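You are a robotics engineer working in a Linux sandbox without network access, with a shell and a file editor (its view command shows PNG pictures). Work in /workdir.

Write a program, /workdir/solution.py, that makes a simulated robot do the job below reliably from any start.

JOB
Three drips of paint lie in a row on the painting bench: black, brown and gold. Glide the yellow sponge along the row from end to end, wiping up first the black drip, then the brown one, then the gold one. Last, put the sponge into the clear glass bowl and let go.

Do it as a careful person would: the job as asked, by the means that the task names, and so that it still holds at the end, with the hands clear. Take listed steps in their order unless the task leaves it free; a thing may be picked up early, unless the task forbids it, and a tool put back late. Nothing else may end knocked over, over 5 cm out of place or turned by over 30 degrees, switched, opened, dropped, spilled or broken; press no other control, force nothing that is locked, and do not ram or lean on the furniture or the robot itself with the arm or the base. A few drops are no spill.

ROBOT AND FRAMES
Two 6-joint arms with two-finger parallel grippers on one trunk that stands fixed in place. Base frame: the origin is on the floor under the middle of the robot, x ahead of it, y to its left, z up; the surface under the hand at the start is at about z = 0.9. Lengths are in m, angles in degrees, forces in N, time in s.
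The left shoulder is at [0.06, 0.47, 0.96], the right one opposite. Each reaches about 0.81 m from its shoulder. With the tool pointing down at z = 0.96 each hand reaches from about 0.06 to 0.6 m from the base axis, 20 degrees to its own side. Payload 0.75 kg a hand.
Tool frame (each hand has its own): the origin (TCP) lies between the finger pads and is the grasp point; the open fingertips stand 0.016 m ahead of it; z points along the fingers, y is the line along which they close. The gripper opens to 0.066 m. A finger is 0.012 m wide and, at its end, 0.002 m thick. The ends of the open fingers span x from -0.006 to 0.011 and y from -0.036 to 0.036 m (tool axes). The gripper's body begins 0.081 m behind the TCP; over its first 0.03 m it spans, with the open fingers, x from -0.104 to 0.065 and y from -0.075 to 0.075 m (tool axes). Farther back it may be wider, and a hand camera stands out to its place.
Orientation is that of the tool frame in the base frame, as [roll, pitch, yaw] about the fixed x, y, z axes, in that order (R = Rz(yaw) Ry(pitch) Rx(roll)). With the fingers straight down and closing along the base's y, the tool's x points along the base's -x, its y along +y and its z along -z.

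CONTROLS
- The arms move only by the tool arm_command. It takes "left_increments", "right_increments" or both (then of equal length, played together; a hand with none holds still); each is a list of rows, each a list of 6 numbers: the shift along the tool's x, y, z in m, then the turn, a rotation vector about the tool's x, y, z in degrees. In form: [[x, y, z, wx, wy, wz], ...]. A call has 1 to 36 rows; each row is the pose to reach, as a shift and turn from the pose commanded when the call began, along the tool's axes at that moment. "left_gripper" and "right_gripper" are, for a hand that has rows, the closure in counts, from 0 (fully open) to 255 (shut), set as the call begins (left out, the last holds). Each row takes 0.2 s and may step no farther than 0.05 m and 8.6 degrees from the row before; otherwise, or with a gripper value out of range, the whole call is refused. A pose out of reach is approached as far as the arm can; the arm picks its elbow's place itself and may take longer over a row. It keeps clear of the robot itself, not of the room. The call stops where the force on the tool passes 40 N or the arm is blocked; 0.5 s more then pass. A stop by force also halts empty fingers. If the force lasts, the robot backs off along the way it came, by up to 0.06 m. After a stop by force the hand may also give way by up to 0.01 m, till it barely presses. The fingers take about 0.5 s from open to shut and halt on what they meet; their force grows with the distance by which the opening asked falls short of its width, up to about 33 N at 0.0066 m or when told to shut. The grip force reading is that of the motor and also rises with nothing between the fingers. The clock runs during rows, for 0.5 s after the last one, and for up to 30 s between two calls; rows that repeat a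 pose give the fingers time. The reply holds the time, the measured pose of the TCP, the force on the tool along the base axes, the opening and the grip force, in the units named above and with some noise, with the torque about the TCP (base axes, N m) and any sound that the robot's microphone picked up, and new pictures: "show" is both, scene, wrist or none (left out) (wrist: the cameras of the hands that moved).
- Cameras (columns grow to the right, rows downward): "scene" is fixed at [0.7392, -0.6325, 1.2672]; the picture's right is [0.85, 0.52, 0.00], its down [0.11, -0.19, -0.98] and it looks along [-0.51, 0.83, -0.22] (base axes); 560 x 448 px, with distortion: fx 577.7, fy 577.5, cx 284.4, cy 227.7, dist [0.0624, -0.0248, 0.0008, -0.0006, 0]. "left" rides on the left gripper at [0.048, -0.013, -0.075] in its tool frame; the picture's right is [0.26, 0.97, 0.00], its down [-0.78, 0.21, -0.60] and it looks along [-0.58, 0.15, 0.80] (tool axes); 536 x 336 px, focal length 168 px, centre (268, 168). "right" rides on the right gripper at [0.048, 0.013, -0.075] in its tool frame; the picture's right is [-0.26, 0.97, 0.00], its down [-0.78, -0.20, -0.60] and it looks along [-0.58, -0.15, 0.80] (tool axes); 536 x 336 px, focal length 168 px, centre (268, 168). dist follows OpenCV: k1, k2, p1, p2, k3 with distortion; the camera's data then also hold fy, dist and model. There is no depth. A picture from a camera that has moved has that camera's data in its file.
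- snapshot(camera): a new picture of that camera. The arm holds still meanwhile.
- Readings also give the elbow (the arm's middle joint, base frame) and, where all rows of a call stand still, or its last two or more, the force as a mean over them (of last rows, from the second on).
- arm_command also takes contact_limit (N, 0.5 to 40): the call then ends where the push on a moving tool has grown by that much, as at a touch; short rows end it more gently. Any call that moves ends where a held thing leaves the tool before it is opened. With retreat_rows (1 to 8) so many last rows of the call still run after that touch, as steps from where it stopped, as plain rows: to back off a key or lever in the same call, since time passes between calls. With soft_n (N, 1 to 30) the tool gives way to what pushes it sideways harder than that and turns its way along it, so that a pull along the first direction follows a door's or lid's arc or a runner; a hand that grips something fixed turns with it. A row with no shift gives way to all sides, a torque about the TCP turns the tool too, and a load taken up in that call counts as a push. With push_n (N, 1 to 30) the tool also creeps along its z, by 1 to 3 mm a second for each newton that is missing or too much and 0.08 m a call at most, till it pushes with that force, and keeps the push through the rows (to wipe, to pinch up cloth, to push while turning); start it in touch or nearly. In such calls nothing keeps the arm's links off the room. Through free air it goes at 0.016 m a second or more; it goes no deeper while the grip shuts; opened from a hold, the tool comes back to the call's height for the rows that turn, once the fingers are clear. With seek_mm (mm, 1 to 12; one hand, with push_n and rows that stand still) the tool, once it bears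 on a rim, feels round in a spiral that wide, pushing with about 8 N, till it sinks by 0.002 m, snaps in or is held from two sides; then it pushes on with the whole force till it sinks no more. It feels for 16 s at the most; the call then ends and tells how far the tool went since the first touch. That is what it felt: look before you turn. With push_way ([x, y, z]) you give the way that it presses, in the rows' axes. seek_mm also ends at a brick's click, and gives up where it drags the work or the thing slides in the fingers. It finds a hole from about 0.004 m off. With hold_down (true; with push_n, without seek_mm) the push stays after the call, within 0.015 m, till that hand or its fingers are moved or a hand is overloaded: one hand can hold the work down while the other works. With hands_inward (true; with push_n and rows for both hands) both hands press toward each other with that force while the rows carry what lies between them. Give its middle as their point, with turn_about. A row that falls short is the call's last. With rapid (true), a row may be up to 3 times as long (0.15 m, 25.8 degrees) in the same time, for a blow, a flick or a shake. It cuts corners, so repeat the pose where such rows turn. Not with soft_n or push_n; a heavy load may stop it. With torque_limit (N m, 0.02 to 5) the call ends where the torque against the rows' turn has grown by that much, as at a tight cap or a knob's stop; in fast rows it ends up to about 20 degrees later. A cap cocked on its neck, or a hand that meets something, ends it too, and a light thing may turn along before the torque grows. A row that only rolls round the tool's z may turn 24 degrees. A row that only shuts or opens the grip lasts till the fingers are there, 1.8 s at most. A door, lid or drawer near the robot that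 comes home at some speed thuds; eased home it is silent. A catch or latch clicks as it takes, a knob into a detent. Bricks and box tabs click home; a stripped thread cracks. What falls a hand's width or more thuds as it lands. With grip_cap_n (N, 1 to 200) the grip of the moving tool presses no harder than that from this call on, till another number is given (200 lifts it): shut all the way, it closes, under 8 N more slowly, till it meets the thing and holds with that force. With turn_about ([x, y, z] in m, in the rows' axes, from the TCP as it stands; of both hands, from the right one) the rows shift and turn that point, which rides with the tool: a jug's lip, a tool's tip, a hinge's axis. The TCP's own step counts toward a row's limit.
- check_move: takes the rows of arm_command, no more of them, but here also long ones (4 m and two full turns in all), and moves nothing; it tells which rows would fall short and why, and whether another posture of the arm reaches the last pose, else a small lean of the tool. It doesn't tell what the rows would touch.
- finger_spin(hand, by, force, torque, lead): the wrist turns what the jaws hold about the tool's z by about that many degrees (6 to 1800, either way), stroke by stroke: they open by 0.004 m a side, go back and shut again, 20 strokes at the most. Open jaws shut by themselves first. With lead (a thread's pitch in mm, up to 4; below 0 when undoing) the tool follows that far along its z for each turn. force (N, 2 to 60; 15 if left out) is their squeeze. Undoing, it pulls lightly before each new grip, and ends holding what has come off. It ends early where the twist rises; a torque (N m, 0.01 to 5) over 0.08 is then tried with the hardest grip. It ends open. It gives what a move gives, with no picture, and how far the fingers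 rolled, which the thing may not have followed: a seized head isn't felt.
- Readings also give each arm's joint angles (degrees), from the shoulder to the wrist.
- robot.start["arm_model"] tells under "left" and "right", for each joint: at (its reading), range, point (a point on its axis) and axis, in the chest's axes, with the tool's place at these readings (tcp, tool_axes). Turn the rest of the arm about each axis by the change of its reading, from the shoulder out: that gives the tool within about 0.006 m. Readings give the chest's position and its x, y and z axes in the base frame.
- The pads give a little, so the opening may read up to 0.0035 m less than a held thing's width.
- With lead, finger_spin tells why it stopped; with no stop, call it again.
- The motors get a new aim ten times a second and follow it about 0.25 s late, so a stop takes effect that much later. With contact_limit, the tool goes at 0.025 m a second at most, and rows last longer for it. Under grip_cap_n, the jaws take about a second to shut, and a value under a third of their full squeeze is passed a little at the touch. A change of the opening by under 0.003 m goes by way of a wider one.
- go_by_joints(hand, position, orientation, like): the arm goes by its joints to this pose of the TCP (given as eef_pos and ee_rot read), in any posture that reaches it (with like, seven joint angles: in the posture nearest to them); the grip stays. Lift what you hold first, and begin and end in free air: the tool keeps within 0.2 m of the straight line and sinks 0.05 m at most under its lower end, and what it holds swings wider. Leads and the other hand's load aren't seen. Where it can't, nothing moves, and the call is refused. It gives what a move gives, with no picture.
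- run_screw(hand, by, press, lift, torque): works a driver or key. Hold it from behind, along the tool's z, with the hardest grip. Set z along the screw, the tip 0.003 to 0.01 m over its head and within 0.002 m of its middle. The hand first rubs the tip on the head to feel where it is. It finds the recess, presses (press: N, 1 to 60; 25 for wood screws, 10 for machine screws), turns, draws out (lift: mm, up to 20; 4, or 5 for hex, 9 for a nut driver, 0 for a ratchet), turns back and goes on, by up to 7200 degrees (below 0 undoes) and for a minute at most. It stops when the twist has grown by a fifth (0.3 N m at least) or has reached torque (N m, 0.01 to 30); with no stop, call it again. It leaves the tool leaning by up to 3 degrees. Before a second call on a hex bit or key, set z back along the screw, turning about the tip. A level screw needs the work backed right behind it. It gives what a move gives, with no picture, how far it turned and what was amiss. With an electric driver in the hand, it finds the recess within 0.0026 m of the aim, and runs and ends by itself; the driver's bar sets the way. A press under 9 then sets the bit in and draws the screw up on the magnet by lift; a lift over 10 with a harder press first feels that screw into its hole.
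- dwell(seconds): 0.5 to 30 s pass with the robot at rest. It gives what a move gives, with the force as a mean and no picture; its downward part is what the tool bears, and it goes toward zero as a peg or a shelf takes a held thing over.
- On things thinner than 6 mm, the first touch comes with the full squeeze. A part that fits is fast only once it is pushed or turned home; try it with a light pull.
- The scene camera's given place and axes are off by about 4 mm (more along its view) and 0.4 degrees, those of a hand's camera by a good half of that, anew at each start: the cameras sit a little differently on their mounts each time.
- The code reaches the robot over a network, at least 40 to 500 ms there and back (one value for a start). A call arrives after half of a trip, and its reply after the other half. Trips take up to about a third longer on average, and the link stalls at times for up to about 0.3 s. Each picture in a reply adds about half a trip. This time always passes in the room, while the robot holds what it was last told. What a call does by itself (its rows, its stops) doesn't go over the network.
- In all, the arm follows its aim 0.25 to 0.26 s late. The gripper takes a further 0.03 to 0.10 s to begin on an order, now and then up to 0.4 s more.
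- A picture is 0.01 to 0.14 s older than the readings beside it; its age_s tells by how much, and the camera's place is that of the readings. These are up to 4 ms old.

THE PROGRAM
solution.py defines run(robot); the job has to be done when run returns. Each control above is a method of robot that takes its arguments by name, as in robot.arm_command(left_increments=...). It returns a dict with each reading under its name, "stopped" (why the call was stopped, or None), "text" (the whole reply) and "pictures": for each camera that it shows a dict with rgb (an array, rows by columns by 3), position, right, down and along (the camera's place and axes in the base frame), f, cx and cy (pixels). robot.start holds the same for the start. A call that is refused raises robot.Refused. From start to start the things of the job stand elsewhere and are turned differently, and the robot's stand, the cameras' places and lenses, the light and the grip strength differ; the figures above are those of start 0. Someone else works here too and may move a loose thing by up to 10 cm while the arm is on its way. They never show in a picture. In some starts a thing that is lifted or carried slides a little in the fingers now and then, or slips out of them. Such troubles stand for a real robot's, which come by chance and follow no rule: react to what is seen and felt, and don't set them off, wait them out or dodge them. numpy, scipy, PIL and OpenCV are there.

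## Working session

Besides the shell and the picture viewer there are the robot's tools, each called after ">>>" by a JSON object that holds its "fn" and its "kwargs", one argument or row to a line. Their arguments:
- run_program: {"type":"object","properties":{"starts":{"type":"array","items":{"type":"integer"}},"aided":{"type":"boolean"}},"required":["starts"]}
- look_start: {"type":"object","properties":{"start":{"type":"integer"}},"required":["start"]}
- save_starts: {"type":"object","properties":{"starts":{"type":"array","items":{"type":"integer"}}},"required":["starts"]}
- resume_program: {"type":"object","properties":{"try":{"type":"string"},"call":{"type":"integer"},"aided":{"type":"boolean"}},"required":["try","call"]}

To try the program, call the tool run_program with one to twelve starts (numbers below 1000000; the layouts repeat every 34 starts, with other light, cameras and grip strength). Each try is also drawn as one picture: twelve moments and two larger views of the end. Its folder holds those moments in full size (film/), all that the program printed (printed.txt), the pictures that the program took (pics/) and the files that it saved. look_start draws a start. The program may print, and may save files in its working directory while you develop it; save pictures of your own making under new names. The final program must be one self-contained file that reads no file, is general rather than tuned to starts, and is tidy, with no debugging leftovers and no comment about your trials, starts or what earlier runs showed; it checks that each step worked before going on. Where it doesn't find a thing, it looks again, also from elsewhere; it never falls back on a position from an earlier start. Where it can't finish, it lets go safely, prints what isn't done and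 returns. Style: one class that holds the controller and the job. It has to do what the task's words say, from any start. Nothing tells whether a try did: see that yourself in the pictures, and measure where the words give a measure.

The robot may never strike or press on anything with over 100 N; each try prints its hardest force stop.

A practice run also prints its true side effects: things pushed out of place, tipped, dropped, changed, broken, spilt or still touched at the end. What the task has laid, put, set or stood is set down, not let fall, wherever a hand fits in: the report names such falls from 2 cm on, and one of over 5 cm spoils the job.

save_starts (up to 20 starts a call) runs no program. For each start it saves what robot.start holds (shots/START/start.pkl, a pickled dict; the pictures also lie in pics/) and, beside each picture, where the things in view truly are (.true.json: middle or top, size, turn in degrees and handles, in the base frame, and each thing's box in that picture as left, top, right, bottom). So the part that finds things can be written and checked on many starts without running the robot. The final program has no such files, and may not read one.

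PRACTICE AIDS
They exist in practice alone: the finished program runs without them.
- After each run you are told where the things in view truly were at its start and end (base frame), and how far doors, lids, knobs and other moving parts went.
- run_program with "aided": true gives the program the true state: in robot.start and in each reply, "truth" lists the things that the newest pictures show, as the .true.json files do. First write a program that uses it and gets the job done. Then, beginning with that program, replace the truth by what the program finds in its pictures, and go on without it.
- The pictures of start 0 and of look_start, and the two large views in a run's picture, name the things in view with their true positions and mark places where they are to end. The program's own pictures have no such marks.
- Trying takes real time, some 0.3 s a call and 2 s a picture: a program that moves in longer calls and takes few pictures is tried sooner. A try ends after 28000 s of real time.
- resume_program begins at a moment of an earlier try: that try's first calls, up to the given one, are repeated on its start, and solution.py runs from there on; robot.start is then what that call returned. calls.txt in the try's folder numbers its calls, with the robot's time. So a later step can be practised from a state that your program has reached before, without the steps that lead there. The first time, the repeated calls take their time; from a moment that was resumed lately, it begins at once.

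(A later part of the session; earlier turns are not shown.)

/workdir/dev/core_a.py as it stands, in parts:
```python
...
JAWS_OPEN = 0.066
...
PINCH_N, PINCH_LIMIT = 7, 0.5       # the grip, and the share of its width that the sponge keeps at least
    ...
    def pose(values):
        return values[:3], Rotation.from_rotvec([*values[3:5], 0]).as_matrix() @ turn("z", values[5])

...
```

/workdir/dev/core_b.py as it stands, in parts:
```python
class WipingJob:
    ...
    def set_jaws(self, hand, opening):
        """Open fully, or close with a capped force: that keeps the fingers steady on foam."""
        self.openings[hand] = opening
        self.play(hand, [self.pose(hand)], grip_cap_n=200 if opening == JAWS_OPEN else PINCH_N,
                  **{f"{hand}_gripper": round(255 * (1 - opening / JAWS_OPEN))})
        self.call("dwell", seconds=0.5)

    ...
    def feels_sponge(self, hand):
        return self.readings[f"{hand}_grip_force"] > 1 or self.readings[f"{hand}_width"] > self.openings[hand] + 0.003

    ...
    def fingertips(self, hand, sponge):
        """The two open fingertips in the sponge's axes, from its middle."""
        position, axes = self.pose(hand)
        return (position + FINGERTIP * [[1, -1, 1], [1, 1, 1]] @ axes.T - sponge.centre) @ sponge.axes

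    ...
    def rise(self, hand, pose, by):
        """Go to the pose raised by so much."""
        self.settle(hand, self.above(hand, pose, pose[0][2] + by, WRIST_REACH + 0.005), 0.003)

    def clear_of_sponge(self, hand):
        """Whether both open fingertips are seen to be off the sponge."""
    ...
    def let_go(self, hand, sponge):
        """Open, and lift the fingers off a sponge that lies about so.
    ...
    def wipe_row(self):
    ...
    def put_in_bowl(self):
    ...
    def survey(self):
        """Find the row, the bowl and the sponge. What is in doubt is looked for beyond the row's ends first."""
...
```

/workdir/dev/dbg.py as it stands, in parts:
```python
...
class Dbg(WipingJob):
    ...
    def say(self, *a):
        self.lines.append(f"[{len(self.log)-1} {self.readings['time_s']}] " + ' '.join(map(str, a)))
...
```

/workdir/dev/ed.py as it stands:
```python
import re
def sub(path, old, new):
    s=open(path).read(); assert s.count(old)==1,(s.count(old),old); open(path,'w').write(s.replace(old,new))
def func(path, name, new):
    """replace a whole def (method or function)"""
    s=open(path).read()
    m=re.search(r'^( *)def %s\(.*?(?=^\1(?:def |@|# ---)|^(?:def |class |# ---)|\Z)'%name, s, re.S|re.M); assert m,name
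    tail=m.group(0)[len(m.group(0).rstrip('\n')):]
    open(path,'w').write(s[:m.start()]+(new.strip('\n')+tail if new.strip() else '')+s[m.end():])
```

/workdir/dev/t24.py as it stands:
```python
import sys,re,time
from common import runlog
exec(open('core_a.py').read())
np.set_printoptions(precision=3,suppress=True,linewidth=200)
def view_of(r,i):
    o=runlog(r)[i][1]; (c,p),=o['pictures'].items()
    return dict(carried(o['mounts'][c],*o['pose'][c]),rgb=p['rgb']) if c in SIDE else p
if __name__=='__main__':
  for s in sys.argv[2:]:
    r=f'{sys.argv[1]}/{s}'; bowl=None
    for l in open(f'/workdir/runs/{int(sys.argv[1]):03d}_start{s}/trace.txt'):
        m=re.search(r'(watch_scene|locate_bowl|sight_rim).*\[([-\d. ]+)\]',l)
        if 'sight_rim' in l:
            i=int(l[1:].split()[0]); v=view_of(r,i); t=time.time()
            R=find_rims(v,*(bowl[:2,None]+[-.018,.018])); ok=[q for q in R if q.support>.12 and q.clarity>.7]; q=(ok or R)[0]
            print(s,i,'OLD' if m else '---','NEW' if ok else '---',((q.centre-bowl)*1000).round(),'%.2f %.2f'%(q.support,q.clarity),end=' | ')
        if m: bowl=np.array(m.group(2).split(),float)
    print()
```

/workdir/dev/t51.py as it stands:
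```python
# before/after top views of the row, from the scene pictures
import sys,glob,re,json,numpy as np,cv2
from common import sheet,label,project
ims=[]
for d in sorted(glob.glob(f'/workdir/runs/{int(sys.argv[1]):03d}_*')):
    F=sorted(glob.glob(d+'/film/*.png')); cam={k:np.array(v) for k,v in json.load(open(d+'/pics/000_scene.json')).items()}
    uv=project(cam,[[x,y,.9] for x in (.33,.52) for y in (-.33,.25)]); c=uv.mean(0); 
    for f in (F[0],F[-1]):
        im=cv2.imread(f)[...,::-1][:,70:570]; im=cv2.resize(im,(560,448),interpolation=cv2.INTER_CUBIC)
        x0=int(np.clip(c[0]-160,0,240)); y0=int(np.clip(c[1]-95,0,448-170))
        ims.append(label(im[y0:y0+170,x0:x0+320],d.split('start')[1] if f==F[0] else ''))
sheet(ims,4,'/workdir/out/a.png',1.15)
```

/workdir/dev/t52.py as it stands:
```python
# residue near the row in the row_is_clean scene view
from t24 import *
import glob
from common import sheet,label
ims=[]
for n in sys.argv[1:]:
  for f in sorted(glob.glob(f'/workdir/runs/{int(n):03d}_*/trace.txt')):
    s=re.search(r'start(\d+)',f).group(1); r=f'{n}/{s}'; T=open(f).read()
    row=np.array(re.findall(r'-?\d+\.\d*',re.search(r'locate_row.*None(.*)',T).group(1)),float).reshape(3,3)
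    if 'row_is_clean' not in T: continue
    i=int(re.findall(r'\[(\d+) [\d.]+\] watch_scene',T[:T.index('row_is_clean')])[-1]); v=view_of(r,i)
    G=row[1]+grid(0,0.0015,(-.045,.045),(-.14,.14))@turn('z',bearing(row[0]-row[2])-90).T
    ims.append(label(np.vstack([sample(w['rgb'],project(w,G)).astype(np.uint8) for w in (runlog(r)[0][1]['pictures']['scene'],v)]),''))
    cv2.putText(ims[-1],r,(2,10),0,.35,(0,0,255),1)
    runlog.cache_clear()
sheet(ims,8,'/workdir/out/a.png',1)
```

View /workdir/out/a.png

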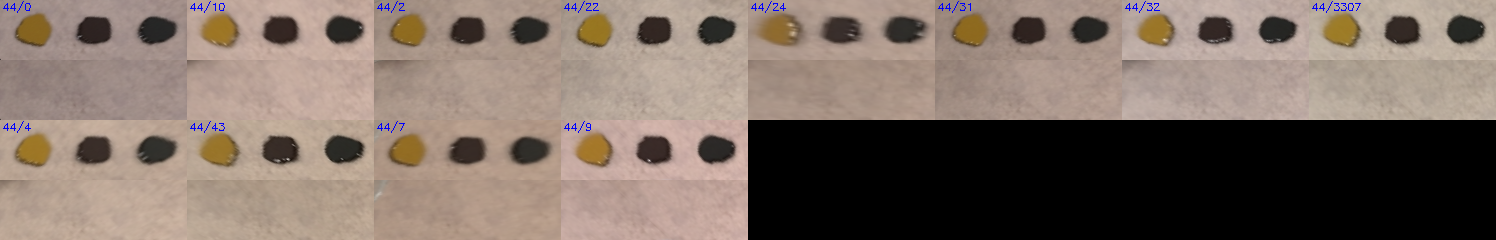

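```bash
cd /workdir/dev; ./tr 44 10 17 58; echo; ./tr 44 10 108 122
```

```text
17 . l 1 [0.3652,0.1023,0.9268] [-176.4,51.2,153.6] F [2.9,0.0,5.9] 0.066 0.1 [0.38,0.102,0.916]
18 . l 1 [0.3641,0.1036,0.9247] [-176.5,50.7,153.8] F [0.7,2.0,2.5] 0.0506 6.0 [0.379,0.102,0.916]
19 pick (left,50,327.839,1) -> True 
20 watch_scene () -> view [0.475 -0.317 0.979]
21 . l 2 [0.3648,0.102,0.9553] [-177.4,50.8,152.6] F [1.8,1.4,-8.4] 0.0504 4.5 [0.379,0.101,0.944]
22 . l 5 [0.4826,0.1624,0.9632] [-174.9,50.7,169.7] F [-9.7,10.5,-0.6] 0.0504 5.0 [0.497,0.165,0.951]
23 . l 1 [0.4863,0.1635,0.9501] [-175.7,50.7,169.1] F [0.3,-2.7,6.3] 0.0504 5.2 [0.5,0.166,0.938]
24 . l 1 [0.4848,0.1627,0.9398] [-176.3,50.5,168.5] F [1.2,-1.5,5.2] 0.0504 5.3 [0.499,0.165,0.928]
25 . l 1 [0.4844,0.1638,0.9312] [-176.9,50.5,168.1] F [2.2,-2.6,5.8] 0.0504 5.0 [0.499,0.167,0.919]
26 . l 6 P [0.4845,0.1629,0.9261] [-176.6,51.0,168.5] F [0.0,-1.6,7.1] 0.0501 5.5 [0.499,0.166,0.916]
27 . l 6 P [0.4843,0.163,0.9256] [-176.6,51.0,168.4] F [-1.1,-1.0,9.1] 0.0501 5.6 [0.498,0.166,0.916]
27 touch_down ([0.497 0.159 0.9 ],-14.769) -> True 
28 . l 3 P [0.487,0.1301,0.9249] [-177.4,50.9,162.9] F [-9.9,11.6,4.8] 0.0501 5.2 [0.501,0.133,0.916]
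29 . l 20 P [0.4901,-0.1175,0.9209] [-177.1,51.4,129.6] F [-15.3,24.7,5.9] 0.0505 5.1 [0.5,-0.122,0.915]
30 . l 1 P [0.4907,-0.1303,0.9208] [-176.8,51.4,128.3] F [-16.5,26.7,5.7] 0.0505 5.5 [0.5,-0.135,0.915]
31 . l 1 P [0.4899,-0.1303,0.9203] [-176.3,51.0,128.9] F [20.4,-19.4,8.0] 0.0505 6.1 [0.5,-0.135,0.915]
31 glide () -> True 
31 plan_handover (((right,0),(right,10),(right,20))) -> ([0.4 -0.15 0.9 ],-53.977) 
32 . l 2 [0.4783,-0.1344,0.9472] [-176.0,49.1,128.1] F [-14.1,18.9,-5.7] 0.0504 5.6 [0.487,-0.141,0.937]
32 miss [-11. -5. -12.]
33 . l 1 [0.4889,-0.1298,0.9457] [-176.0,50.2,129.4] F [20.0,-27.6,2.2] 0.0504 5.1 [0.498,-0.136,0.935]
33 miss [-0. -1. -14.]
34 . l 3 [0.4838,-0.1266,0.9448] [-176.1,50.1,129.9] F [-20.8,28.9,-3.7] 0.0504 5.0 [0.493,-0.133,0.934]
34 !! stopped in row 2 (left hand): the force on the tool passed its limit at 40 N (the readings are from after the stop); the commanded pose is now t
34 miss [90. 12. -15.]
35 . l 1 [0.4835,-0.1272,0.9636] [-176.0,50.0,130.0] F [-15.9,22.6,-5.8] 0.0504 5.2 [0.493,-0.133,0.953]
36 . l 3 [0.3968,-0.1393,0.9368] [-177.0,49.2,128.8] F [13.7,-27.7,-1.3] 0.0504 4.7 [0.407,-0.145,0.926]
36 miss [3. -1. -23.]
37 . l 1 [0.3929,-0.1375,0.9513] [-176.9,50.5,129.2] F [14.3,-27.3,-0.7] 0.0504 5.1 [0.403,-0.144,0.94]
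38 . l 1 [0.3906,-0.1375,0.9419] [-175.8,51.2,129.5] F [5.0,-13.5,2.6] 0.0504 5.4 [0.401,-0.144,0.931]
39 . l 1 [0.394,-0.1402,0.9427] [-176.0,51.8,129.7] F [-11.2,23.4,-0.2] 0.0504 5.0 [0.404,-0.146,0.932]
39 miss [1. -2. 13.]
40 . l 6 P [0.3959,-0.1426,0.9317] [-176.1,52.5,129.6] F [2.4,-6.1,4.8] 0.0504 4.7 [0.407,-0.149,0.921]
41 . l 6 P [0.3962,-0.1429,0.9263] [-176.1,52.8,129.5] F [2.2,-4.3,7.1] 0.0505 5.1 [0.407,-0.149,0.916]
42 . l 6 P [0.3962,-0.1427,0.9255] [-176.1,52.8,129.5] F [0.6,-2.5,6.3] 0.0505 5.8 [0.407,-0.149,0.916]
42 touch_down ([0.4 -0.15 0.9 ],-53.977) -> True 
43 . l 1 [0.3959,-0.141,0.9281] [-176.9,51.1,129.0] F [-4.9,11.3,-6.1] 0.0504 4.4 [0.407,-0.147,0.918]
43 miss [-0. 2. -12.]
44 . l 1 [0.3962,-0.1423,0.9279] [-176.0,52.1,129.9] F [13.4,-26.8,-3.1] 0.0504 4.7 [0.407,-0.148,0.917]
44 miss [0. 0. -13.]
45 . l 1 [0.3958,-0.142,0.939] [-176.9,52.3,128.6] F [-0.8,2.1,-9.8] 0.0504 4.8 [0.407,-0.148,0.928]
46 . l 1 [0.3959,-0.142,0.9413] [-176.8,52.4,128.7] F [3.4,-6.7,-6.7] 0.0662 0.0 [0.407,-0.146,0.916]
48 . l 1 [0.3958,-0.1419,0.9541] [-176.9,52.4,128.7] F [-2.0,1.5,-9.2] 0.0662 0.1 [0.408,-0.144,0.92]
49 clear_of_sponge (left) -> False 
50 . l 1 [0.3961,-0.1425,0.9591] [-176.7,52.9,128.7] F [9.9,-18.9,-2.7] 0.0332 0.1 [0.395,-0.152,0.922]
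52 . l 1 [0.3965,-0.1429,0.9601] [-176.7,53.0,128.7] F [0.5,-2.8,-6.3] 0.0659 0.0 [0.408,-0.142,0.923]
54 . l 1 [0.3961,-0.1412,0.9608] [-177.1,52.3,128.5] F [-8.1,15.2,-5.1] 0.0659 0.0 [0.409,-0.141,0.923]
55 . l 1 [0.396,-0.1431,0.9609] [-176.5,53.1,128.7] F [1.2,-4.3,4.0] 0.0659 0.1 [0.408,-0.142,0.923]
56 . l 1 [0.3957,-0.1401,0.9571] [-176.6,51.9,129.2] F [-5.0,12.0,0.4] 0.0659 0.0 [0.407,-0.141,0.921]
57 clear_of_sponge (left) -> False 
58 . l 1 [0.3942,-0.1412,0.9568] [-176.3,51.9,129.1] F [1.4,-1.3,2.7] 0.0335 0.1 [0.392,-0.152,0.921]

108 . l 1 [0.397,-0.1412,0.9667] [-176.5,52.3,129.4] F [-6.4,15.9,-2.1] 0.066 0.0 [0.411,-0.139,0.926]
110 . l 1 [0.3955,-0.1434,0.9674] [-177.0,52.7,128.0] F [4.2,-8.4,5.1] 0.066 0.0 [0.41,-0.14,0.926]
111 clear_of_sponge (left) -> False 
112 . l 1 [0.3938,-0.1428,0.9629] [-177.5,52.3,127.3] F [-6.7,15.3,-1.3] 0.033 0.1 [0.393,-0.151,0.924]
114 . l 1 [0.3935,-0.1431,0.963] [-177.1,52.3,127.6] F [-5.7,11.1,-1.3] 0.0659 0.0 [0.406,-0.142,0.924]
116 . l 1 [0.3953,-0.1406,0.9625] [-176.7,51.7,129.2] F [-7.0,14.4,-4.8] 0.0659 0.2 [0.408,-0.14,0.924]
117 . l 1 [0.3963,-0.1426,0.967] [-177.4,52.7,127.9] F [0.6,-1.5,-2.7] 0.0659 0.1 [0.41,-0.14,0.926]
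118 clear_of_sponge (left) -> False 
119 . l 1 [0.3969,-0.1426,0.9683] [-177.0,52.8,128.3] F [-2.5,3.1,-5.2] 0.033 0.2 [0.398,-0.149,0.927]
121 . l 1 [0.3984,-0.1427,0.9696] [-177.6,53.1,128.0] F [4.1,-8.9,-1.4] 0.0662 0.0 [0.407,-0.145,0.916]
```

```bash
cd /workdir/dev; ./tr 44 7 28 62; echo; ./tr 44 7 120 136
```

```text
28 . l 3 P [0.4975,0.1358,0.9304] [-174.6,54.5,123.2] F [-12.2,9.0,5.6] 0.053 4.7 [0.493,0.118,0.916]
29 . l 20 P [0.4983,-0.0991,0.9254] [-174.8,54.4,122.9] F [-15.9,20.4,5.4] 0.0531 4.5 [0.493,-0.118,0.916]
30 . l 1 P [0.4992,-0.1111,0.9246] [-174.9,54.4,122.8] F [-16.6,21.4,4.5] 0.0531 4.2 [0.493,-0.129,0.916]
31 . l 1 P [0.4982,-0.1113,0.9234] [-175.8,54.6,122.2] F [20.3,-17.7,5.0] 0.0534 4.1 [0.493,-0.13,0.915]
31 glide () -> True 
31 plan_handover (((right,0),(right,10),(right,20))) -> ([0.4 -0.15 0.9 ],-61.226) 
32 . l 2 [0.4878,-0.1159,0.939] [-174.7,51.9,122.3] F [0.0,1.4,-9.5] 0.0533 4.5 [0.483,-0.135,0.926]
32 miss [-10. -5. -30.]
33 . l 1 [0.4973,-0.1142,0.9719] [-176.2,55.2,121.4] F [16.5,-19.9,-3.3] 0.0533 4.4 [0.492,-0.134,0.959]
34 . l 4 [0.3974,-0.1345,0.9678] [-175.6,54.3,122.8] F [13.7,-23.8,-1.7] 0.0533 4.3 [0.391,-0.156,0.957]
35 . l 1 [0.3948,-0.1374,0.969] [-175.1,55.0,122.9] F [3.4,-4.6,5.4] 0.0533 3.7 [0.388,-0.158,0.958]
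35 miss [-1. 0. 10.]
36 . l 1 [0.394,-0.1407,0.9516] [-175.1,54.7,122.3] F [2.1,-4.9,5.2] 0.0533 3.9 [0.387,-0.162,0.94]
37 . l 1 [0.3953,-0.1366,0.9396] [-174.2,54.2,123.8] F [3.5,-3.6,5.0] 0.0533 4.3 [0.388,-0.158,0.928]
38 . l 6 P [0.3954,-0.1356,0.9282] [-174.2,54.1,123.9] F [0.5,-2.7,5.4] 0.0533 4.3 [0.388,-0.157,0.917]
39 . l 6 P [0.396,-0.1363,0.9258] [-174.2,54.6,123.9] F [1.1,-4.7,6.9] 0.0531 4.1 [0.388,-0.157,0.916]
40 . l 6 P [0.3961,-0.1361,0.925] [-174.2,54.6,123.9] F [0.4,-2.9,6.9] 0.0531 4.6 [0.388,-0.157,0.916]
40 touch_down ([0.4 -0.15 0.9 ],-61.226) -> True 
41 . l 1 [0.3953,-0.1346,0.9266] [-174.5,53.3,123.5] F [0.1,-0.3,-7.7] 0.0531 4.3 [0.388,-0.156,0.916]
41 miss [-1. 2. -13.]
42 . l 1 [0.3978,-0.1356,0.9399] [-174.2,54.8,124.2] F [6.0,-9.7,-4.9] 0.0532 4.1 [0.39,-0.157,0.929]
43 . l 1 [0.3981,-0.1357,0.9414] [-174.3,55.1,124.2] F [0.1,1.9,-8.8] 0.0658 0.0 [0.393,-0.159,0.916]
45 . l 1 [0.3971,-0.1355,0.9513] [-173.9,54.1,124.6] F [-0.1,2.0,-9.0] 0.0658 0.0 [0.393,-0.158,0.918]
46 . l 1 [0.3974,-0.1372,0.9603] [-174.3,54.9,123.8] F [-0.8,0.3,-8.2] 0.0658 0.0 [0.394,-0.156,0.922]
47 . l 1 [0.3973,-0.1356,0.9575] [-174.0,55.0,124.4] F [11.5,-21.7,-3.8] 0.0658 0.1 [0.393,-0.154,0.921]
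48 clear_of_sponge (left) -> False 
49 . l 1 [0.3973,-0.1346,0.9575] [-174.0,54.7,124.4] F [4.1,-6.0,-5.6] 0.0329 0.0 [0.378,-0.161,0.921]
51 . l 1 [0.3974,-0.1352,0.9588] [-174.1,55.1,124.2] F [11.9,-22.0,-1.3] 0.0659 0.0 [0.393,-0.153,0.922]
53 . l 1 [0.3978,-0.1357,0.9624] [-174.2,55.0,124.1] F [-7.8,10.9,-5.0] 0.0659 0.1 [0.394,-0.153,0.923]
54 . l 1 [0.3974,-0.1363,0.9633] [-173.9,55.0,124.3] F [-8.8,13.5,1.9] 0.0659 0.0 [0.394,-0.153,0.924]
55 . l 1 [0.3995,-0.1355,0.9604] [-174.5,55.3,124.4] F [3.9,-3.6,5.1] 0.0659 0.1 [0.396,-0.152,0.923]
56 clear_of_sponge (left) -> False 
57 . l 1 [0.3989,-0.1348,0.957] [-174.6,54.9,124.4] F [2.0,-3.2,4.1] 0.033 0.1 [0.38,-0.161,0.921]
59 . l 1 [0.399,-0.1349,0.9561] [-174.6,54.8,124.4] F [-6.6,11.3,0.8] 0.0659 0.1 [0.394,-0.153,0.92]
61 . l 1 [0.3957,-0.1366,0.958] [-174.2,54.4,123.6] F [-7.9,11.7,-4.2] 0.0659 0.1 [0.392,-0.155,0.921]
62 clear_of_sponge (left) -> False 

120 . l 1 [0.3971,-0.1355,0.9654] [-173.3,54.5,125.1] F [4.4,-9.9,-4.6] 0.0662 0.0 [0.395,-0.152,0.925]
122 . l 1 [0.3989,-0.1361,0.971] [-174.2,54.8,124.4] F [-3.0,5.3,-7.1] 0.0662 0.0 [0.399,-0.151,0.927]
123 . l 1 [0.3988,-0.1362,0.9685] [-175.1,55.4,123.2] F [13.4,-21.8,0.2] 0.0662 0.0 [0.398,-0.151,0.927]
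124 clear_of_sponge (left) -> False 
125 . l 1 [0.3986,-0.1356,0.9674] [-174.9,55.3,123.7] F [4.8,-7.7,-3.7] 0.0338 0.2 [0.382,-0.159,0.926]
127 . l 1 [0.3974,-0.1358,0.9675] [-174.9,55.3,123.5] F [10.4,-17.4,-2.2] 0.0661 0.0 [0.396,-0.151,0.926]
129 . l 1 [0.3972,-0.1365,0.9721] [-174.3,54.9,123.9] F [-7.6,8.4,-6.7] 0.0661 0.1 [0.397,-0.151,0.928]
130 . l 1 [0.3983,-0.1363,0.9732] [-173.5,55.1,124.8] F [8.1,-13.9,2.5] 0.0661 0.1 [0.399,-0.15,0.928]
131 . l 1 [0.3997,-0.1348,0.9704] [-174.2,55.1,124.7] F [2.1,-1.9,2.4] 0.0661 0.1 [0.399,-0.149,0.927]
132 clear_of_sponge (left) -> False 
133 . l 1 [0.3994,-0.1341,0.9684] [-174.7,54.8,124.2] F [4.5,-4.3,4.2] 0.0332 0.2 [0.384,-0.157,0.926]
135 . l 1 [0.3993,-0.134,0.968] [-174.7,54.7,124.2] F [3.0,-5.2,2.3] 0.0661 0.0 [0.391,-0.155,0.916]
```

```bash
cd /workdir/dev; python3 t41.py 40 41 42 43; cat sh.py; cat t49.py
```

```text
36:o l50?^???1?1?1??1?1?0??0??0??0??0??0??1?10
44: l50?^2 l0_2 l35_2 l35_2 l20_2 l0_00?0?0?00?0??0?0?0?
45: l50??^2 l0_2 l35_2 l35_2 l20_2 l0_012 r0B2
46: l50???^2 l0_2 l35_2a12 l35X l35_2 l20_2 l0_000012 r0B022
52: l50???^2 l0_2 l35_2 l35_2 l20_2 l0_1?2 r0B2
53: l50?^2 l0_2 l35_2 l35_2 l20_2 l0??_12 r10B2
58:oo l50??^???012 l0_2 l35_2 l35_2 l20_2 l0_12 r0B2
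59: l50??^???2? l0_2 l35_2 l35_2 l20_2 l0_12a12 r20X r20B2
36:o l0_0~+ l0_+ l35_+ l35_0+ l20_0000+ l0_00+ r20B000000+oI
44: l0_+ l0_00+ l35_0+ l35_+ l20_0+ l0_0+ r10B00000+oI
45: l0_+ l0_+ l35_+ l35_+ l20_0+ l0_+ r0B0+oI
46: l0_0+ l0_+ l35_0+ l35_0+ l20_+ l0_+ r0B00000+oI
52: l0_0+ l0_0+ l35_+ l35_0+ l20_+ l0_+ r0B+oI
53: l0_+ l0_0+ l35_+ l35_+ l20_+ l0_0~+ r10B+oI
58:oo l0_0+ l0_00+ l35_+ l35_+ l20_+ l0_000+ r10B+oI
59: l0_+ l0_0+ l35_+ l35_0+ l20_+ l0_+ r20B000+oI
52: l0_+ r50_G-20^0+C r0B0+oI
60: l0_+ r50_G-13_+C r0B0+oI
61: l30_G-8_+C r0B+oI
62: l35_G-7_+C r0B+oI
63:o l45^G-6^+oC r0B+oI
64: l35_G-4^+C r0B+oI
65: l40_G-3^+C r0B+oI
66: l50^G-8_00+C r0B0+oI
67:o l45_G-9_+C r0B0+oI
68: l50_G-5^+C r0B00+oI
70: l35_G-2^+C r0B+oI
73: l40_G-15_+C r0B+oI
1001: l0_0+ r50_G-4_+C r0B+oI
15513: r45_G6^+C r0B+oI
159925: l40_G-7_+C r0B+oI
2204: l0_+ l45_G-7_+C r0B+oI
261028: l45^G-8_+C r0B0+oI
26616: l35_G-8_+C r0B+oI
3307: r45_G5^0+C r0B0+oI
372131:o l45^G-15_0+oC r0B+oI
37719: l35_G-19_+C r0B0+oI
4410: l50_G0^0000+C r0B+oI
48822: l0_0+ r45_G-6_+C r0B+oI
983234: l30_G-0_+C r20B0+oI
# sh.py cols scale 17/9:16,17 17/20:20
import sys
from common import *
ims=[]
for a in sys.argv[3:]:
    r,ids=a.split(':')
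    for i in ids.split(','):
        for c,p in runlog(r)[int(i)][1]['pictures'].items(): ims.append(label(p['rgb'][-336:],f'{r}:{i}{c[0]}'))
sheet(ims,int(sys.argv[1]),'/workdir/out/a.png',float(sys.argv[2]))
# releases: tcp z / sponge z
import sys,re,glob,numpy as np
for n in sys.argv[1:]:
  for f in sorted(glob.glob(f'/workdir/runs/{int(n):03d}_*/trace.txt')):
    out=[]; seq=[]; tag=''
    for l in open(f):
        m=re.search(r'\. (.) (\d+) (P?) ?\[([-\d., ]+)\].*\] ([\d.]+) [-\d.]+ (\[[-\d., ]+\])? *$',l)
        if m:
            z=float(m.group(4).split(',')[2]); t=eval(m.group(6))[2] if m.group(6) else np.nan
            seq.append([float(m.group(5))>.064,f'{(z-.9)*1000:.0f}/{(t-.9)*1000:.0f}',l[1:].split()[0]])
        elif '] pick' in l: a=l.split('(')[1].split(','); tag=a[0][0]+a[1]; seq=seq[-1:]
        elif 'astride' in l and 'False' in l: tag='a'; seq=seq[-2:]; seq[0][0]=False
        elif 'lower_into' in l: tag+='B'
        elif 'clear_of' in l: seq[-1][1]+='+' if 'True' in l else 'X'
        elif 'let_go' in l:
            k=[x[0] for x in seq].index(True); S=seq[max(k-1,0):]
            bad=any('X' in x[1] for x in S)
            out.append(f'{tag}{"#"+S[0][2] if bad else ""} '+' '.join((('' if x[0] else 'c')+x[1]) for x in (S if bad else [S[0],S[-1]])))
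    print(re.search(r'start(\d+)',f).group(1),' | '.join(out))
```

```bash
cd /workdir/dev; python3 sh.py 3 0.9 44/10:49,111,118 44/7:48,124,132; python3 t49.py 44 | cut -c1-700; python3 t49.py 43 | grep 4410
```

```text
0 l35 c41/27 55/16+ | r0B#83 c68/52 67/42 80/43 83/44X c83/40 83/40 88/40 82/40+
10 l50#45 c39/28 41/16 54/20X c59/22 60/23 61/23 61/23 57/21X c57/21 56/21 57/21X c58/22 57/21 57/21X c59/22 59/22 59/22X c56/21 57/21 58/22X c62/23 62/24 62/23X c62/23 63/24 63/24X c65/25 65/25 64/24X c65/25 66/25 66/25X c66/26 67/26 67/26X c63/24 63/24 62/24 67/26X c68/27 70/16 66/16+ | r0B c69/54 84/41+
2 l40 c50/28 65/16+ | r0B c74/57 85/41+
22 l40 c48/28 64/16+ | r20B c71/57 85/41+
24 l0 c44/27 55/16+ | r35 c45/31 56/16+ | r0B c72/53 86/41+
31 l30 c48/28 60/16+ | r0B c70/55 84/40+
32 l50 c42/32 56/16+ | r0B c73/55 88/39+
3307 r45 c36/30 51/16+ | r0B c67/51 81/41+
4 l45 c41/29 55/16+ | r0B c71/55 84/41+
43 r45 c37/30 53/16+ | r0B c69/51 81/38+
7 l50#42 c40/29 41/16 51/18 60/22 57/21X c57/21 59/22 62/23 63/24 60/23X c57/21 56/20 58/21X c60/22 60/22 56/20 57/21 59/22X c63/24 64/25 68/26 64/25 60/22X c60/22 60/22 57/21 58/21 61/23X c61/23 61/23 69/26 71/28 62/23X c58/21 58/21 58/21 64/24X c65/25 65/25 69/27 71/28 67/26X c64/24 63/24 64/24 62/23 62/23X c64/24 65/25 71/27 68/27X c67/26 68/26 72/28 73/28 70/27X c68/26 68/16 70/16+ | r0B c73/55 83/42+
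9 r40 c36/31 52/16+ | r0B c67/50 81/41+
4410 l50#42 c39/nan 38/nan 49/nan 56/nan 52/nanX c54/nan 55/nan 61/nan 58/nan 53/nanX c51/nan 51/nan 50/nan 52/nan 55/nanX c58/nan 58/nan 54/nanX c52/nan 52/nan 64/nan 57/nan+ | r0B c68/nan 85/nan+
```

View /workdir/out/a.png

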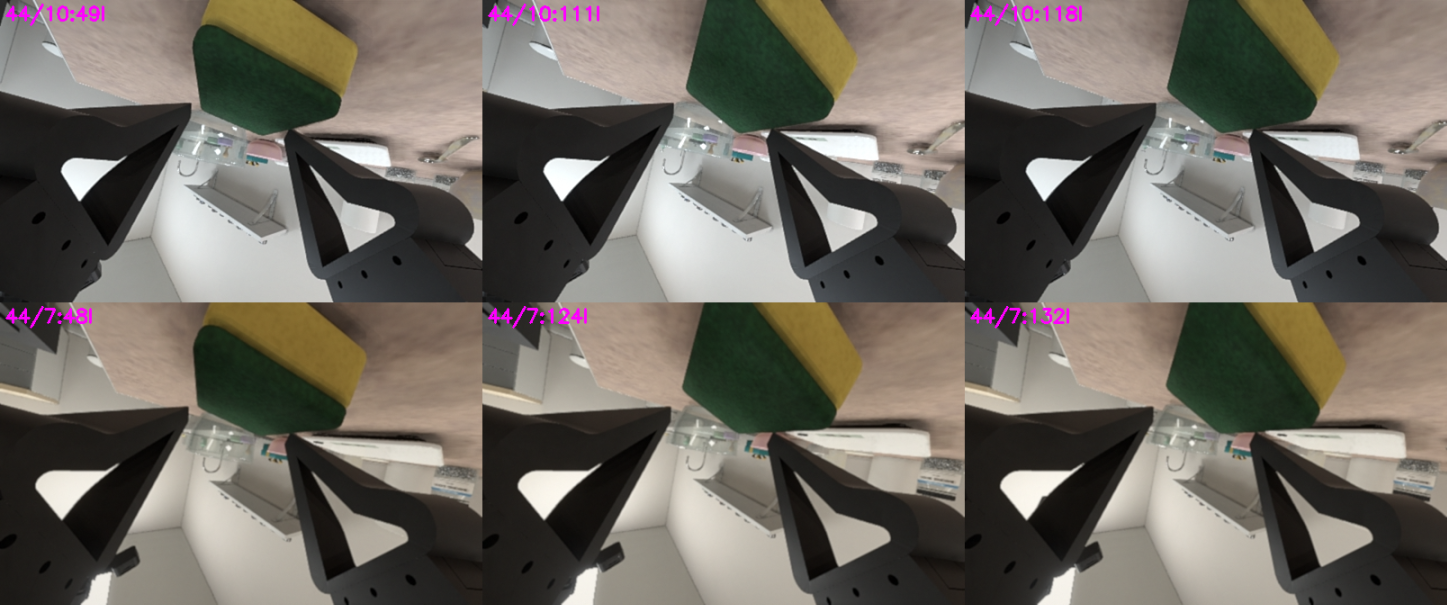

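```bash
cd /workdir/dev; sed -e 's/\[-\\d.\]+ (\\\[/([-\\d.]+) (\\[/; s/m.group(6)/m.group(7)/g' -e "s/{(t-.9)\*1000:.0f}'/{(t-.9)*1000:.0f}'+('e' if float(m.group(5))<.036 and float(m.group(6))<1 else '')/" t49.py > t49b.py; python3 t49b.py 41 42 43 | tr '|' '\n' | grep 'X.*X\|e' | cut -c1-330
```

```text
 l35#132 c28/16 28/16 50/19 56/23X c57/16e 57/16 57/16+ 
 l20#170 c31/17 31/17 50/35 58/43X c59/42 60/44 56/41X c55/38 55/39 58/42X c58/39 58/41 59/42 63/46X c64/44 65/16 64/16+ 
 l0#230 c39/21 39/16 55/22X c57/16e 57/16 55/16X c53/16e 51/16 55/16+ 
 r20B#281 c70/52 69/41 79/44 84/45X c85/41e 85/40 85/40X c85/40e 85/40 86/40X c87/40e 87/40 88/40 91/40X c92/40e 93/40 88/40X c87/40e 87/40 93/40X c95/40e 96/40 96/40+
 l0#58 c28/16 28/16 43/16 48/16X c52/16e 54/16 51/16X c49/16e 49/16 52/16+ 
 l35#102 c38/21 40/16 55/21 59/25X c61/16e 62/16 59/16+ 
 r10B#259 c72/51 70/43 86/49 81/44 83/46X c84/42e 85/40 86/40X c87/40e 88/40 87/40X c86/40e 86/40 90/40X c92/40e 92/40 89/40 90/40X c94/40e 94/40 94/40+
 l20#146 c34/18 35/16 55/21X c58/16e 58/16 59/16+ 
 r0B#224 c66/48 65/42 79/44 83/46X c84/43e 84/40 83/40+
46 l0#28 c39/22 40/16 55/23X c57/16e 58/16 58/16+ 
 l35#95 c43/27 43/16 61/28X c62/28e 63/16 61/16+ 
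 l35#132 c35/18 35/16 52/21 56/24X c57/16e 57/16 60/16 55/16+ 
 r0B#241 c62/47 61/42 82/57X c86/56 86/41 81/41X c81/40e 81/40 83/40X c84/40e 85/40 88/40X c89/40e 89/40 90/40X c90/40e 91/40 90/40+
52 l0#27 c40/22 41/16 55/22 59/25X c60/16e 61/16 58/16+ 
 l0#64 c33/17 33/16 54/22 60/25X c64/16e 65/16 59/16+ 
58 l0#35 c42/25 43/16 56/21X c60/16e 60/16 61/16+ 
 l0#71 c29/16 29/16 51/25 56/25X c60/26 60/16 53/16X c52/16e 52/16 58/16+ 
 l0#208 c35/18 32/16 51/22X c55/16e 57/16 46/16 51/16X c52/16e 52/16 51/16X c48/16e 49/16 64/16 58/16+ 
 l0#60 c33/17 33/16 53/22 60/26X c60/16e 60/16 62/16 56/16 60/16+ 
 l35#130 c27/16 27/16 53/21X c56/16e 57/16 53/16+ 
 r20B#236 c65/52 64/42 80/45X c84/45e 85/41 83/41X c81/40e 80/40 79/40X c80/40e 80/40 85/40 89/40+
 r50#80 c32/29 32/16 42/18X c46/16e 46/16 47/16+ 
 r0B#127 c70/52 68/45 83/42X c85/37e 86/37 84/37+
 r0B#119 c69/49 69/42 81/50X c84/51e 85/40 79/40 84/40+
66 l50#43 c37/27 37/16 55/20X c60/23e 61/23 58/21X c56/21e 57/16 61/16 58/16+ 
 r0B#98 c67/53 67/41 79/43 85/46X c89/42e 89/42 85/42+
 r0B#84 c68/50 68/42 81/44X c84/40e 85/40 80/40 84/40X c85/40e 86/40 82/40+
1001 l0#28 c42/nan 42/nan 56/nanX c61/nane 62/nan 60/nan+ 
 r0B#84 c67/nan 66/nan 84/nanX c87/nane 88/nan 81/nan 83/nan+
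3307 r45#40 c45/nan 47/nan 59/nanX c61/nane 62/nan 62/nan+ 
 r0B#91 c66/nan 65/nan 81/nanX c85/nane 85/nan 86/nan+
372131 l45#48 c34/nan 35/nan 50/nanX c54/nane 56/nan 50/nan+ 
4410 l50#42 c39/nan 38/nan 49/nan 56/nan 52/nanX c54/nan 55/nan 61/nan 58/nan 53/nanX c51/nan 51/nan 50/nan 52/nan 55/nanX c58/nane 58/nan 54/nanX c52/nan 52/nan 64/nan 57/nan+ 
48822 l0#28 c42/nan 42/nan 58/nanX c62/nane 62/nan 59/nan+ 
 r20B#82 c68/nan 67/nan 76/nan 83/nanX c85/nane 85/nan 84/nan+
```

```bash
cd /workdir/dev; python3 - <<'E'
from ed import *
func('core_b.py','let_go','''    def let_go(self, hand, sponge):
        """Open, and lift the fingers off a sponge that lies about so.

        It may come along. Jammed askew between the open jaws, it is squared by another pinch and
        slides out. Hooked on one fingertip, so that the pinch is empty, it slips off a little higher.
        """
        self.sponge, pose = sponge, self.pose(hand)
        height = sponge.size[2] / 2 - self.fingertips(hand, sponge)[:, 2].min() + 0.009
        self.set_jaws(hand, JAWS_OPEN)
        for _ in range(16):
            self.rise(hand, pose, height)
            if self.clear_of_sponge(hand):
                return
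            self.set_jaws(hand, PINCH_LIMIT * sponge.size[1])
            height += 0.001 if self.feels_sponge(hand) else 0.004
            self.set_jaws(hand, JAWS_OPEN)
        self.busy_hands.remove(hand)    # it stays where it is, so as not to carry the sponge off
        raise RuntimeError("the sponge clings to the fingers")
''')
E
cp core_a.py core_a.v7; cp core_b.py core_b.v7
cat > exp_speck.py <<'E'

def EXP(j):
    j.survey()
    k = int(round(j.first_view['position'][0] * 1e4)) % 2
    j.row = j.row + [0.033 if k else -0.033, 0, 0]
    j.say('row shifted', k)
    j.wipe_row(); j.put_in_bowl()
E
cat core_a.py core_b.py dbg.py exp_speck.py > ../solution.py
```

```text
(no output)
```

```bash
cd /workdir/dev; cat > exp_speck.py <<'E'

def EXP(j):
    j.survey()
    off = 0 if j.row[1][0] > 0.48 else 0.036 if j.row[1][1] > 0.06 else -0.036
    plain = j.plan_stroke
    def shifted(*a):
        row = j.row; j.row = row + [off, 0, 0]
        try: return plain(*a)
        finally: j.row = row
    j.plan_stroke = shifted
    j.wipe_row(); j.put_in_bowl()
E
cat core_a.py core_b.py dbg.py exp_speck.py > ../solution.py
```

```text
(no output)
```

>>> {"fn": "run_program", "kwargs": {
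  "starts": [7,10,25,13,29,18],
  "aided": true
}}

```text
start 7: the program ran to its end; ended at 151 s after 121 calls; force stops 0; side effects: none; picture: runs/045_start7/film.png
truly, at the start (base frame, m): sponge middle [0.526, 0.282, 0.916]; glass test bowl middle [0.479, -0.341, 0.94], turned 160.0 degrees; kitchen scale tare button middle [0.614, -0.225, 0.919], slid to -0.0 (shut 0.0, open 0.002)
truly, at the end (base frame, m): sponge middle [0.479, -0.341, 0.941]; glass test bowl middle [0.479, -0.341, 0.94], turned 160.0 degrees; mint green paintbrush middle [0.637, 0.605, 0.904], turned -12.0 degrees
truly, parts that move: kitchen scale tare button slides from 0 (shut) to 2 (open) mm: -0 at the start, -0 to -0 on the way, -0 at the end; turntable plate turns from 0 (shut) to 360 (open) degrees: 0 at the start, 0 to 0 on the way, 0 at the end; dial turns from 0 (shut) to 355 (open) degrees: 0 at the start, 0 to 0 on the way, 0 at the end

start 10: the program ran to its end; ended at 130 s after 104 calls; force stops 2, the hardest at 40 N; side effects: none; picture: runs/045_start10/film.png
truly, at the start (base frame, m): sponge middle [0.375, 0.096, 0.916]; glass test bowl middle [0.487, -0.303, 0.94], turned -101.0 degrees; kitchen scale tare button middle [0.614, -0.225, 0.919], slid to -0.0 (shut 0.0, open 0.002); mint green paintbrush middle [0.637, 0.605, 0.904], turned -12.0 degrees
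truly, at the end (base frame, m): sponge middle [0.488, -0.304, 0.938]; glass test bowl middle [0.487, -0.303, 0.94], turned -101.0 degrees
truly, parts that move: kitchen scale tare button slides from 0 (shut) to 2 (open) mm: -0 at the start, -0 to -0 on the way, -0 at the end; dial turns from 0 (shut) to 355 (open) degrees: 0 at the start, 0 to 0 on the way, 0 at the end

start 25: the program ran to its end; ended at 255 s after 201 calls; force stops 0; side effects: none; picture: runs/045_start25/film.png
truly, at the start (base frame, m): sponge middle [0.483, 0.3, 0.916]; glass test bowl middle [0.302, -0.182, 0.94], turned -87.0 degrees; blue mould plunger middle [0.59, 0.205, 0.932], turned -90.0 degrees; shower steamer middle [0.63, -0.5, 0.921], turned -90.0 degrees; shower steamer middle [0.63, -0.425, 0.921], turned -90.0 degrees; teaspoon middle [0.605, 0.065, 0.907], turned -6.0 degrees; blue mould sleeve middle [0.65, 0.31, 0.937], turned -90.0 degrees
truly, at the end (base frame, m): sponge middle [0.302, -0.182, 0.942]; glass test bowl middle [0.302, -0.182, 0.94], turned -87.0 degrees; shower steamer middle [0.63, -0.5, 0.921], turned -90.0 degrees; shower steamer middle [0.63, -0.425, 0.921], turned -90.0 degrees; blue mould sleeve middle [0.65, 0.31, 0.937], turned -90.0 degrees
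truly, parts that move: kitchen scale tare button slides from 0 (shut) to 2 (open) mm: -0 at the start, -0 to -0 on the way, -0 at the end; turntable plate turns from 0 (shut) to 360 (open) degrees: 0 at the start, 0 to 0 on the way, 0 at the end; dial turns from 0 (shut) to 355 (open) degrees: 0 at the start, 0 to 0 on the way, 0 at the end

start 13: the program ran to its end; ended at 166 s after 148 calls; force stops 0; side effects: none; picture: runs/045_start13/film.png
truly, at the start (base frame, m): sponge middle [0.373, 0.339, 0.916]; glass test bowl middle [0.313, -0.235, 0.94], turned 97.0 degrees; blue mould plunger middle [0.59, 0.155, 0.932], turned -90.0 degrees; kitchen scale tare button middle [0.564, -0.175, 0.919], slid to -0.0 (shut 0.0, open 0.002); blue mould sleeve middle [0.65, 0.26, 0.937], turned -90.0 degrees
truly, at the end (base frame, m): sponge middle [0.313, -0.235, 0.941]; glass test bowl middle [0.313, -0.235, 0.94], turned 97.0 degrees; shower steamer middle [0.63, -0.475, 0.921], turned -90.0 degrees; shower steamer middle [0.63, -0.55, 0.921], turned -90.0 degrees
truly, parts that move: kitchen scale tare button slides from 0 (shut) to 2 (open) mm: -0 at the start, -0 to -0 on the way, -0 at the end; dial turns from 0 (shut) to 355 (open) degrees: 0 at the start, 0 to 0 on the way, 0 at the end

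start 29: the program ran to its end; ended at 144 s after 121 calls; force stops 0; side effects: none; picture: runs/045_start29/film.png
truly, at the start (base frame, m): sponge middle [0.331, 0.168, 0.916]; glass test bowl middle [0.304, -0.222, 0.94], turned 6.0 degrees; blue mould plunger middle [0.59, 0.105, 0.932], turned -90.0 degrees; kitchen scale tare button middle [0.564, -0.225, 0.919], slid to -0.0 (shut 0.0, open 0.002)
truly, at the end (base frame, m): sponge middle [0.306, -0.223, 0.94]; glass test bowl middle [0.304, -0.222, 0.94], turned 6.0 degrees; shower steamer middle [0.63, -0.525, 0.921], turned -90.0 degrees; shower steamer middle [0.63, -0.6, 0.921], turned -90.0 degrees; pink weighing bowl middle [0.65, -0.355, 0.926], turned -90.0 degrees
truly, parts that move: kitchen scale tare button slides from 0 (shut) to 2 (open) mm: -0 at the start, -0 to -0 on the way, -0 at the end; dial turns from 0 (shut) to 355 (open) degrees: 0 at the start, 0 to 0 on the way, 0 at the end

start 18: the program ran to its end; ended at 163 s after 133 calls; force stops 0; side effects: none; picture: runs/045_start18/film.png
truly, at the start (base frame, m): sponge middle [0.345, 0.217, 0.916]; glass test bowl middle [0.361, -0.349, 0.94], turned 76.0 degrees; mint green paintbrush middle [0.587, 0.505, 0.904], turned -12.0 degrees; teaspoon middle [0.605, -0.135, 0.907], turned -6.0 degrees; blue mould plunger middle [0.59, 0.005, 0.932], turned -90.0 degrees; kitchen scale middle [0.65, -0.27, 0.909], turned -90.0 degrees
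truly, at the end (base frame, m): sponge middle [0.361, -0.349, 0.943]; glass test bowl middle [0.361, -0.349, 0.94], turned 76.0 degrees; mint green paintbrush middle [0.587, 0.505, 0.904], turned -12.0 degrees; pink weighing bowl middle [0.65, -0.455, 0.926], turned -90.0 degrees; shower steamer middle [0.63, -0.625, 0.921], turned -90.0 degrees
truly, parts that move: turntable plate turns from 0 (shut) to 360 (open) degrees: 0 at the start, 0 to 0 on the way, 0 at the end; kitchen scale tare button slides from 0 (shut) to 2 (open) mm: -0 at the start, -0 to -0 on the way, -0 at the end; dial turns from 0 (shut) to 355 (open) degrees: 0 at the start, 0 to 0 on the way, 0 at the end
```

```bash
cd /workdir/dev; python3 t41.py 45; python3 t53.py 45; python3 t52.py 45; cp ../out/a.png ../out/b.png; python3 t51.py 45; ./tr 45 10 28 46; python3 -c "
import cv2,numpy as np
a=cv2.imread('../out/a.png');b=cv2.imread('../out/b.png');w=min(a.shape[1],b.shape[1]);cv2.imwrite('../out/a.png',np.vstack([b[:,:w],a[:,:w]]))"
```

```text
10: l50_G-6!!_+C r0B0+oI
13: l30_G-17_+CX l35_G-9_+C r0B+oI
18:o l0_+ r30_G-17^+C r0B+oI
25:oo l35_G-8_+CX l30_G-7_+CX l30_G-8_+C r0B+oI
29:ooo l40_G-8^+oC r0B0+oI
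7: l50_G-11_0000+C r0B+oI
45/10 l50 scene-3 hand2 2/52 5/53 5/51
45/13 l30 scene-2 hand-9 -34/50 -34/50 -29/50
45/18 r30 scene4 hand1 -33/52 -33/54 -32/52
45/25 l35 scene2 hand0 38/52 40/52 44/52
45/29 l40 scene3 hand-0 -35/49 -33/49 -26/49
45/7 l50 scene-2 hand-6 -8/49 -6/49 -6/48
28 . l 3 P [0.4872,0.1284,0.9247] [-176.4,51.2,163.1] F [-10.9,12.0,3.7] 0.0526 4.6 [0.502,0.131,0.916]
29 . l 20 P [0.4885,-0.1198,0.9208] [-176.5,51.3,129.2] F [-16.1,24.6,6.0] 0.0526 4.9 [0.498,-0.124,0.916]
30 . l 1 P [0.4886,-0.1321,0.9204] [-176.6,51.2,127.6] F [-16.4,26.1,5.2] 0.0526 4.9 [0.498,-0.137,0.915]
31 . l 1 P [0.4873,-0.1323,0.9198] [-176.4,51.0,127.5] F [19.1,-20.9,8.6] 0.0527 5.0 [0.497,-0.137,0.915]
31 glide () -> True 
31 plan_handover (((right,0),(right,10),(right,20))) -> ([0.4 -0.15 0.9 ],-55.299) 
32 . l 2 [0.4778,-0.1352,0.9398] [-175.7,49.0,127.4] F [-9.9,13.4,-6.5] 0.0524 4.8 [0.486,-0.141,0.93]
32 miss [-9. -4. -20.]
33 . l 1 [0.4854,-0.1302,0.9415] [-176.4,49.3,127.4] F [3.7,-5.1,-6.4] 0.0524 4.5 [0.494,-0.137,0.932]
33 miss [-1. 1. -19.]
34 . l 1 [0.4867,-0.1307,0.9477] [-176.8,50.1,127.2] F [-9.5,12.8,-2.2] 0.0524 4.1 [0.495,-0.137,0.938]
34 !! stopped in row 1 (left hand): the force on the tool passed its limit at 40 N (the readings are from after the stop); the commanded pose is now t
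34 miss [0. 0. -13.]
35 . l 1 [0.4845,-0.1276,0.9427] [-176.9,48.4,127.2] F [9.0,-11.4,-5.8] 0.0524 4.3 [0.493,-0.134,0.933]
35 miss [-1. 1. -18.]
36 . l 1 [0.4854,-0.1291,0.9614] [-176.8,50.6,127.2] F [7.6,-10.3,3.5] 0.0524 3.8 [0.494,-0.135,0.952]
36 !! stopped in row 1 (left hand): the force on the tool passed its limit at 40 N (the readings are from after the stop); the commanded pose is now t
37 . l 3 [0.395,-0.1378,0.9424] [-176.7,49.2,127.2] F [14.4,-27.0,-1.4] 0.0524 4.3 [0.405,-0.144,0.932]
37 miss [2. 2. -18.]
38 . l 1 [0.3916,-0.138,0.9506] [-176.8,50.8,126.8] F [13.7,-27.0,-0.9] 0.0524 4.4 [0.402,-0.144,0.94]
39 . l 1 [0.391,-0.1405,0.9489] [-175.6,51.3,127.8] F [-10.8,20.8,0.4] 0.0524 4.5 [0.401,-0.147,0.939]
39 miss [-2. -0. 9.]
40 . l 1 [0.394,-0.1429,0.9325] [-176.5,51.3,127.1] F [-6.9,12.8,2.3] 0.0524 4.7 [0.404,-0.149,0.922]
41 . l 6 P [0.3955,-0.1452,0.9249] [-176.4,52.2,127.1] F [1.8,-2.2,7.1] 0.0527 4.9 [0.406,-0.151,0.916]
42 . l 6 P [0.3955,-0.1453,0.924] [-176.5,52.3,127.1] F [-0.1,1.3,6.4] 0.0527 4.7 [0.406,-0.152,0.916]
42 touch_down ([0.4 -0.15 0.9 ],-55.299) -> True 
43 . l 1 [0.3964,-0.1458,0.9322] [-177.2,51.4,126.6] F [-4.7,11.4,-5.7] 0.0523 4.5 [0.407,-0.152,0.923]
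44 . l 1 [0.394,-0.1463,0.9284] [-176.2,51.6,126.9] F [13.0,-28.0,-3.0] 0.0523 4.6 [0.404,-0.153,0.919]
44 miss [-2. -1. -11.]
45 . l 1 [0.3949,-0.1445,0.9385] [-176.3,52.2,127.3] F [12.8,-25.3,-4.1] 0.0523 4.2 [0.405,-0.151,0.929]
46 . l 1 [0.3959,-0.1434,0.9386] [-176.4,52.2,127.8] F [12.6,-25.1,-3.5] 0.0658 0.0 [0.405,-0.149,0.916]
```

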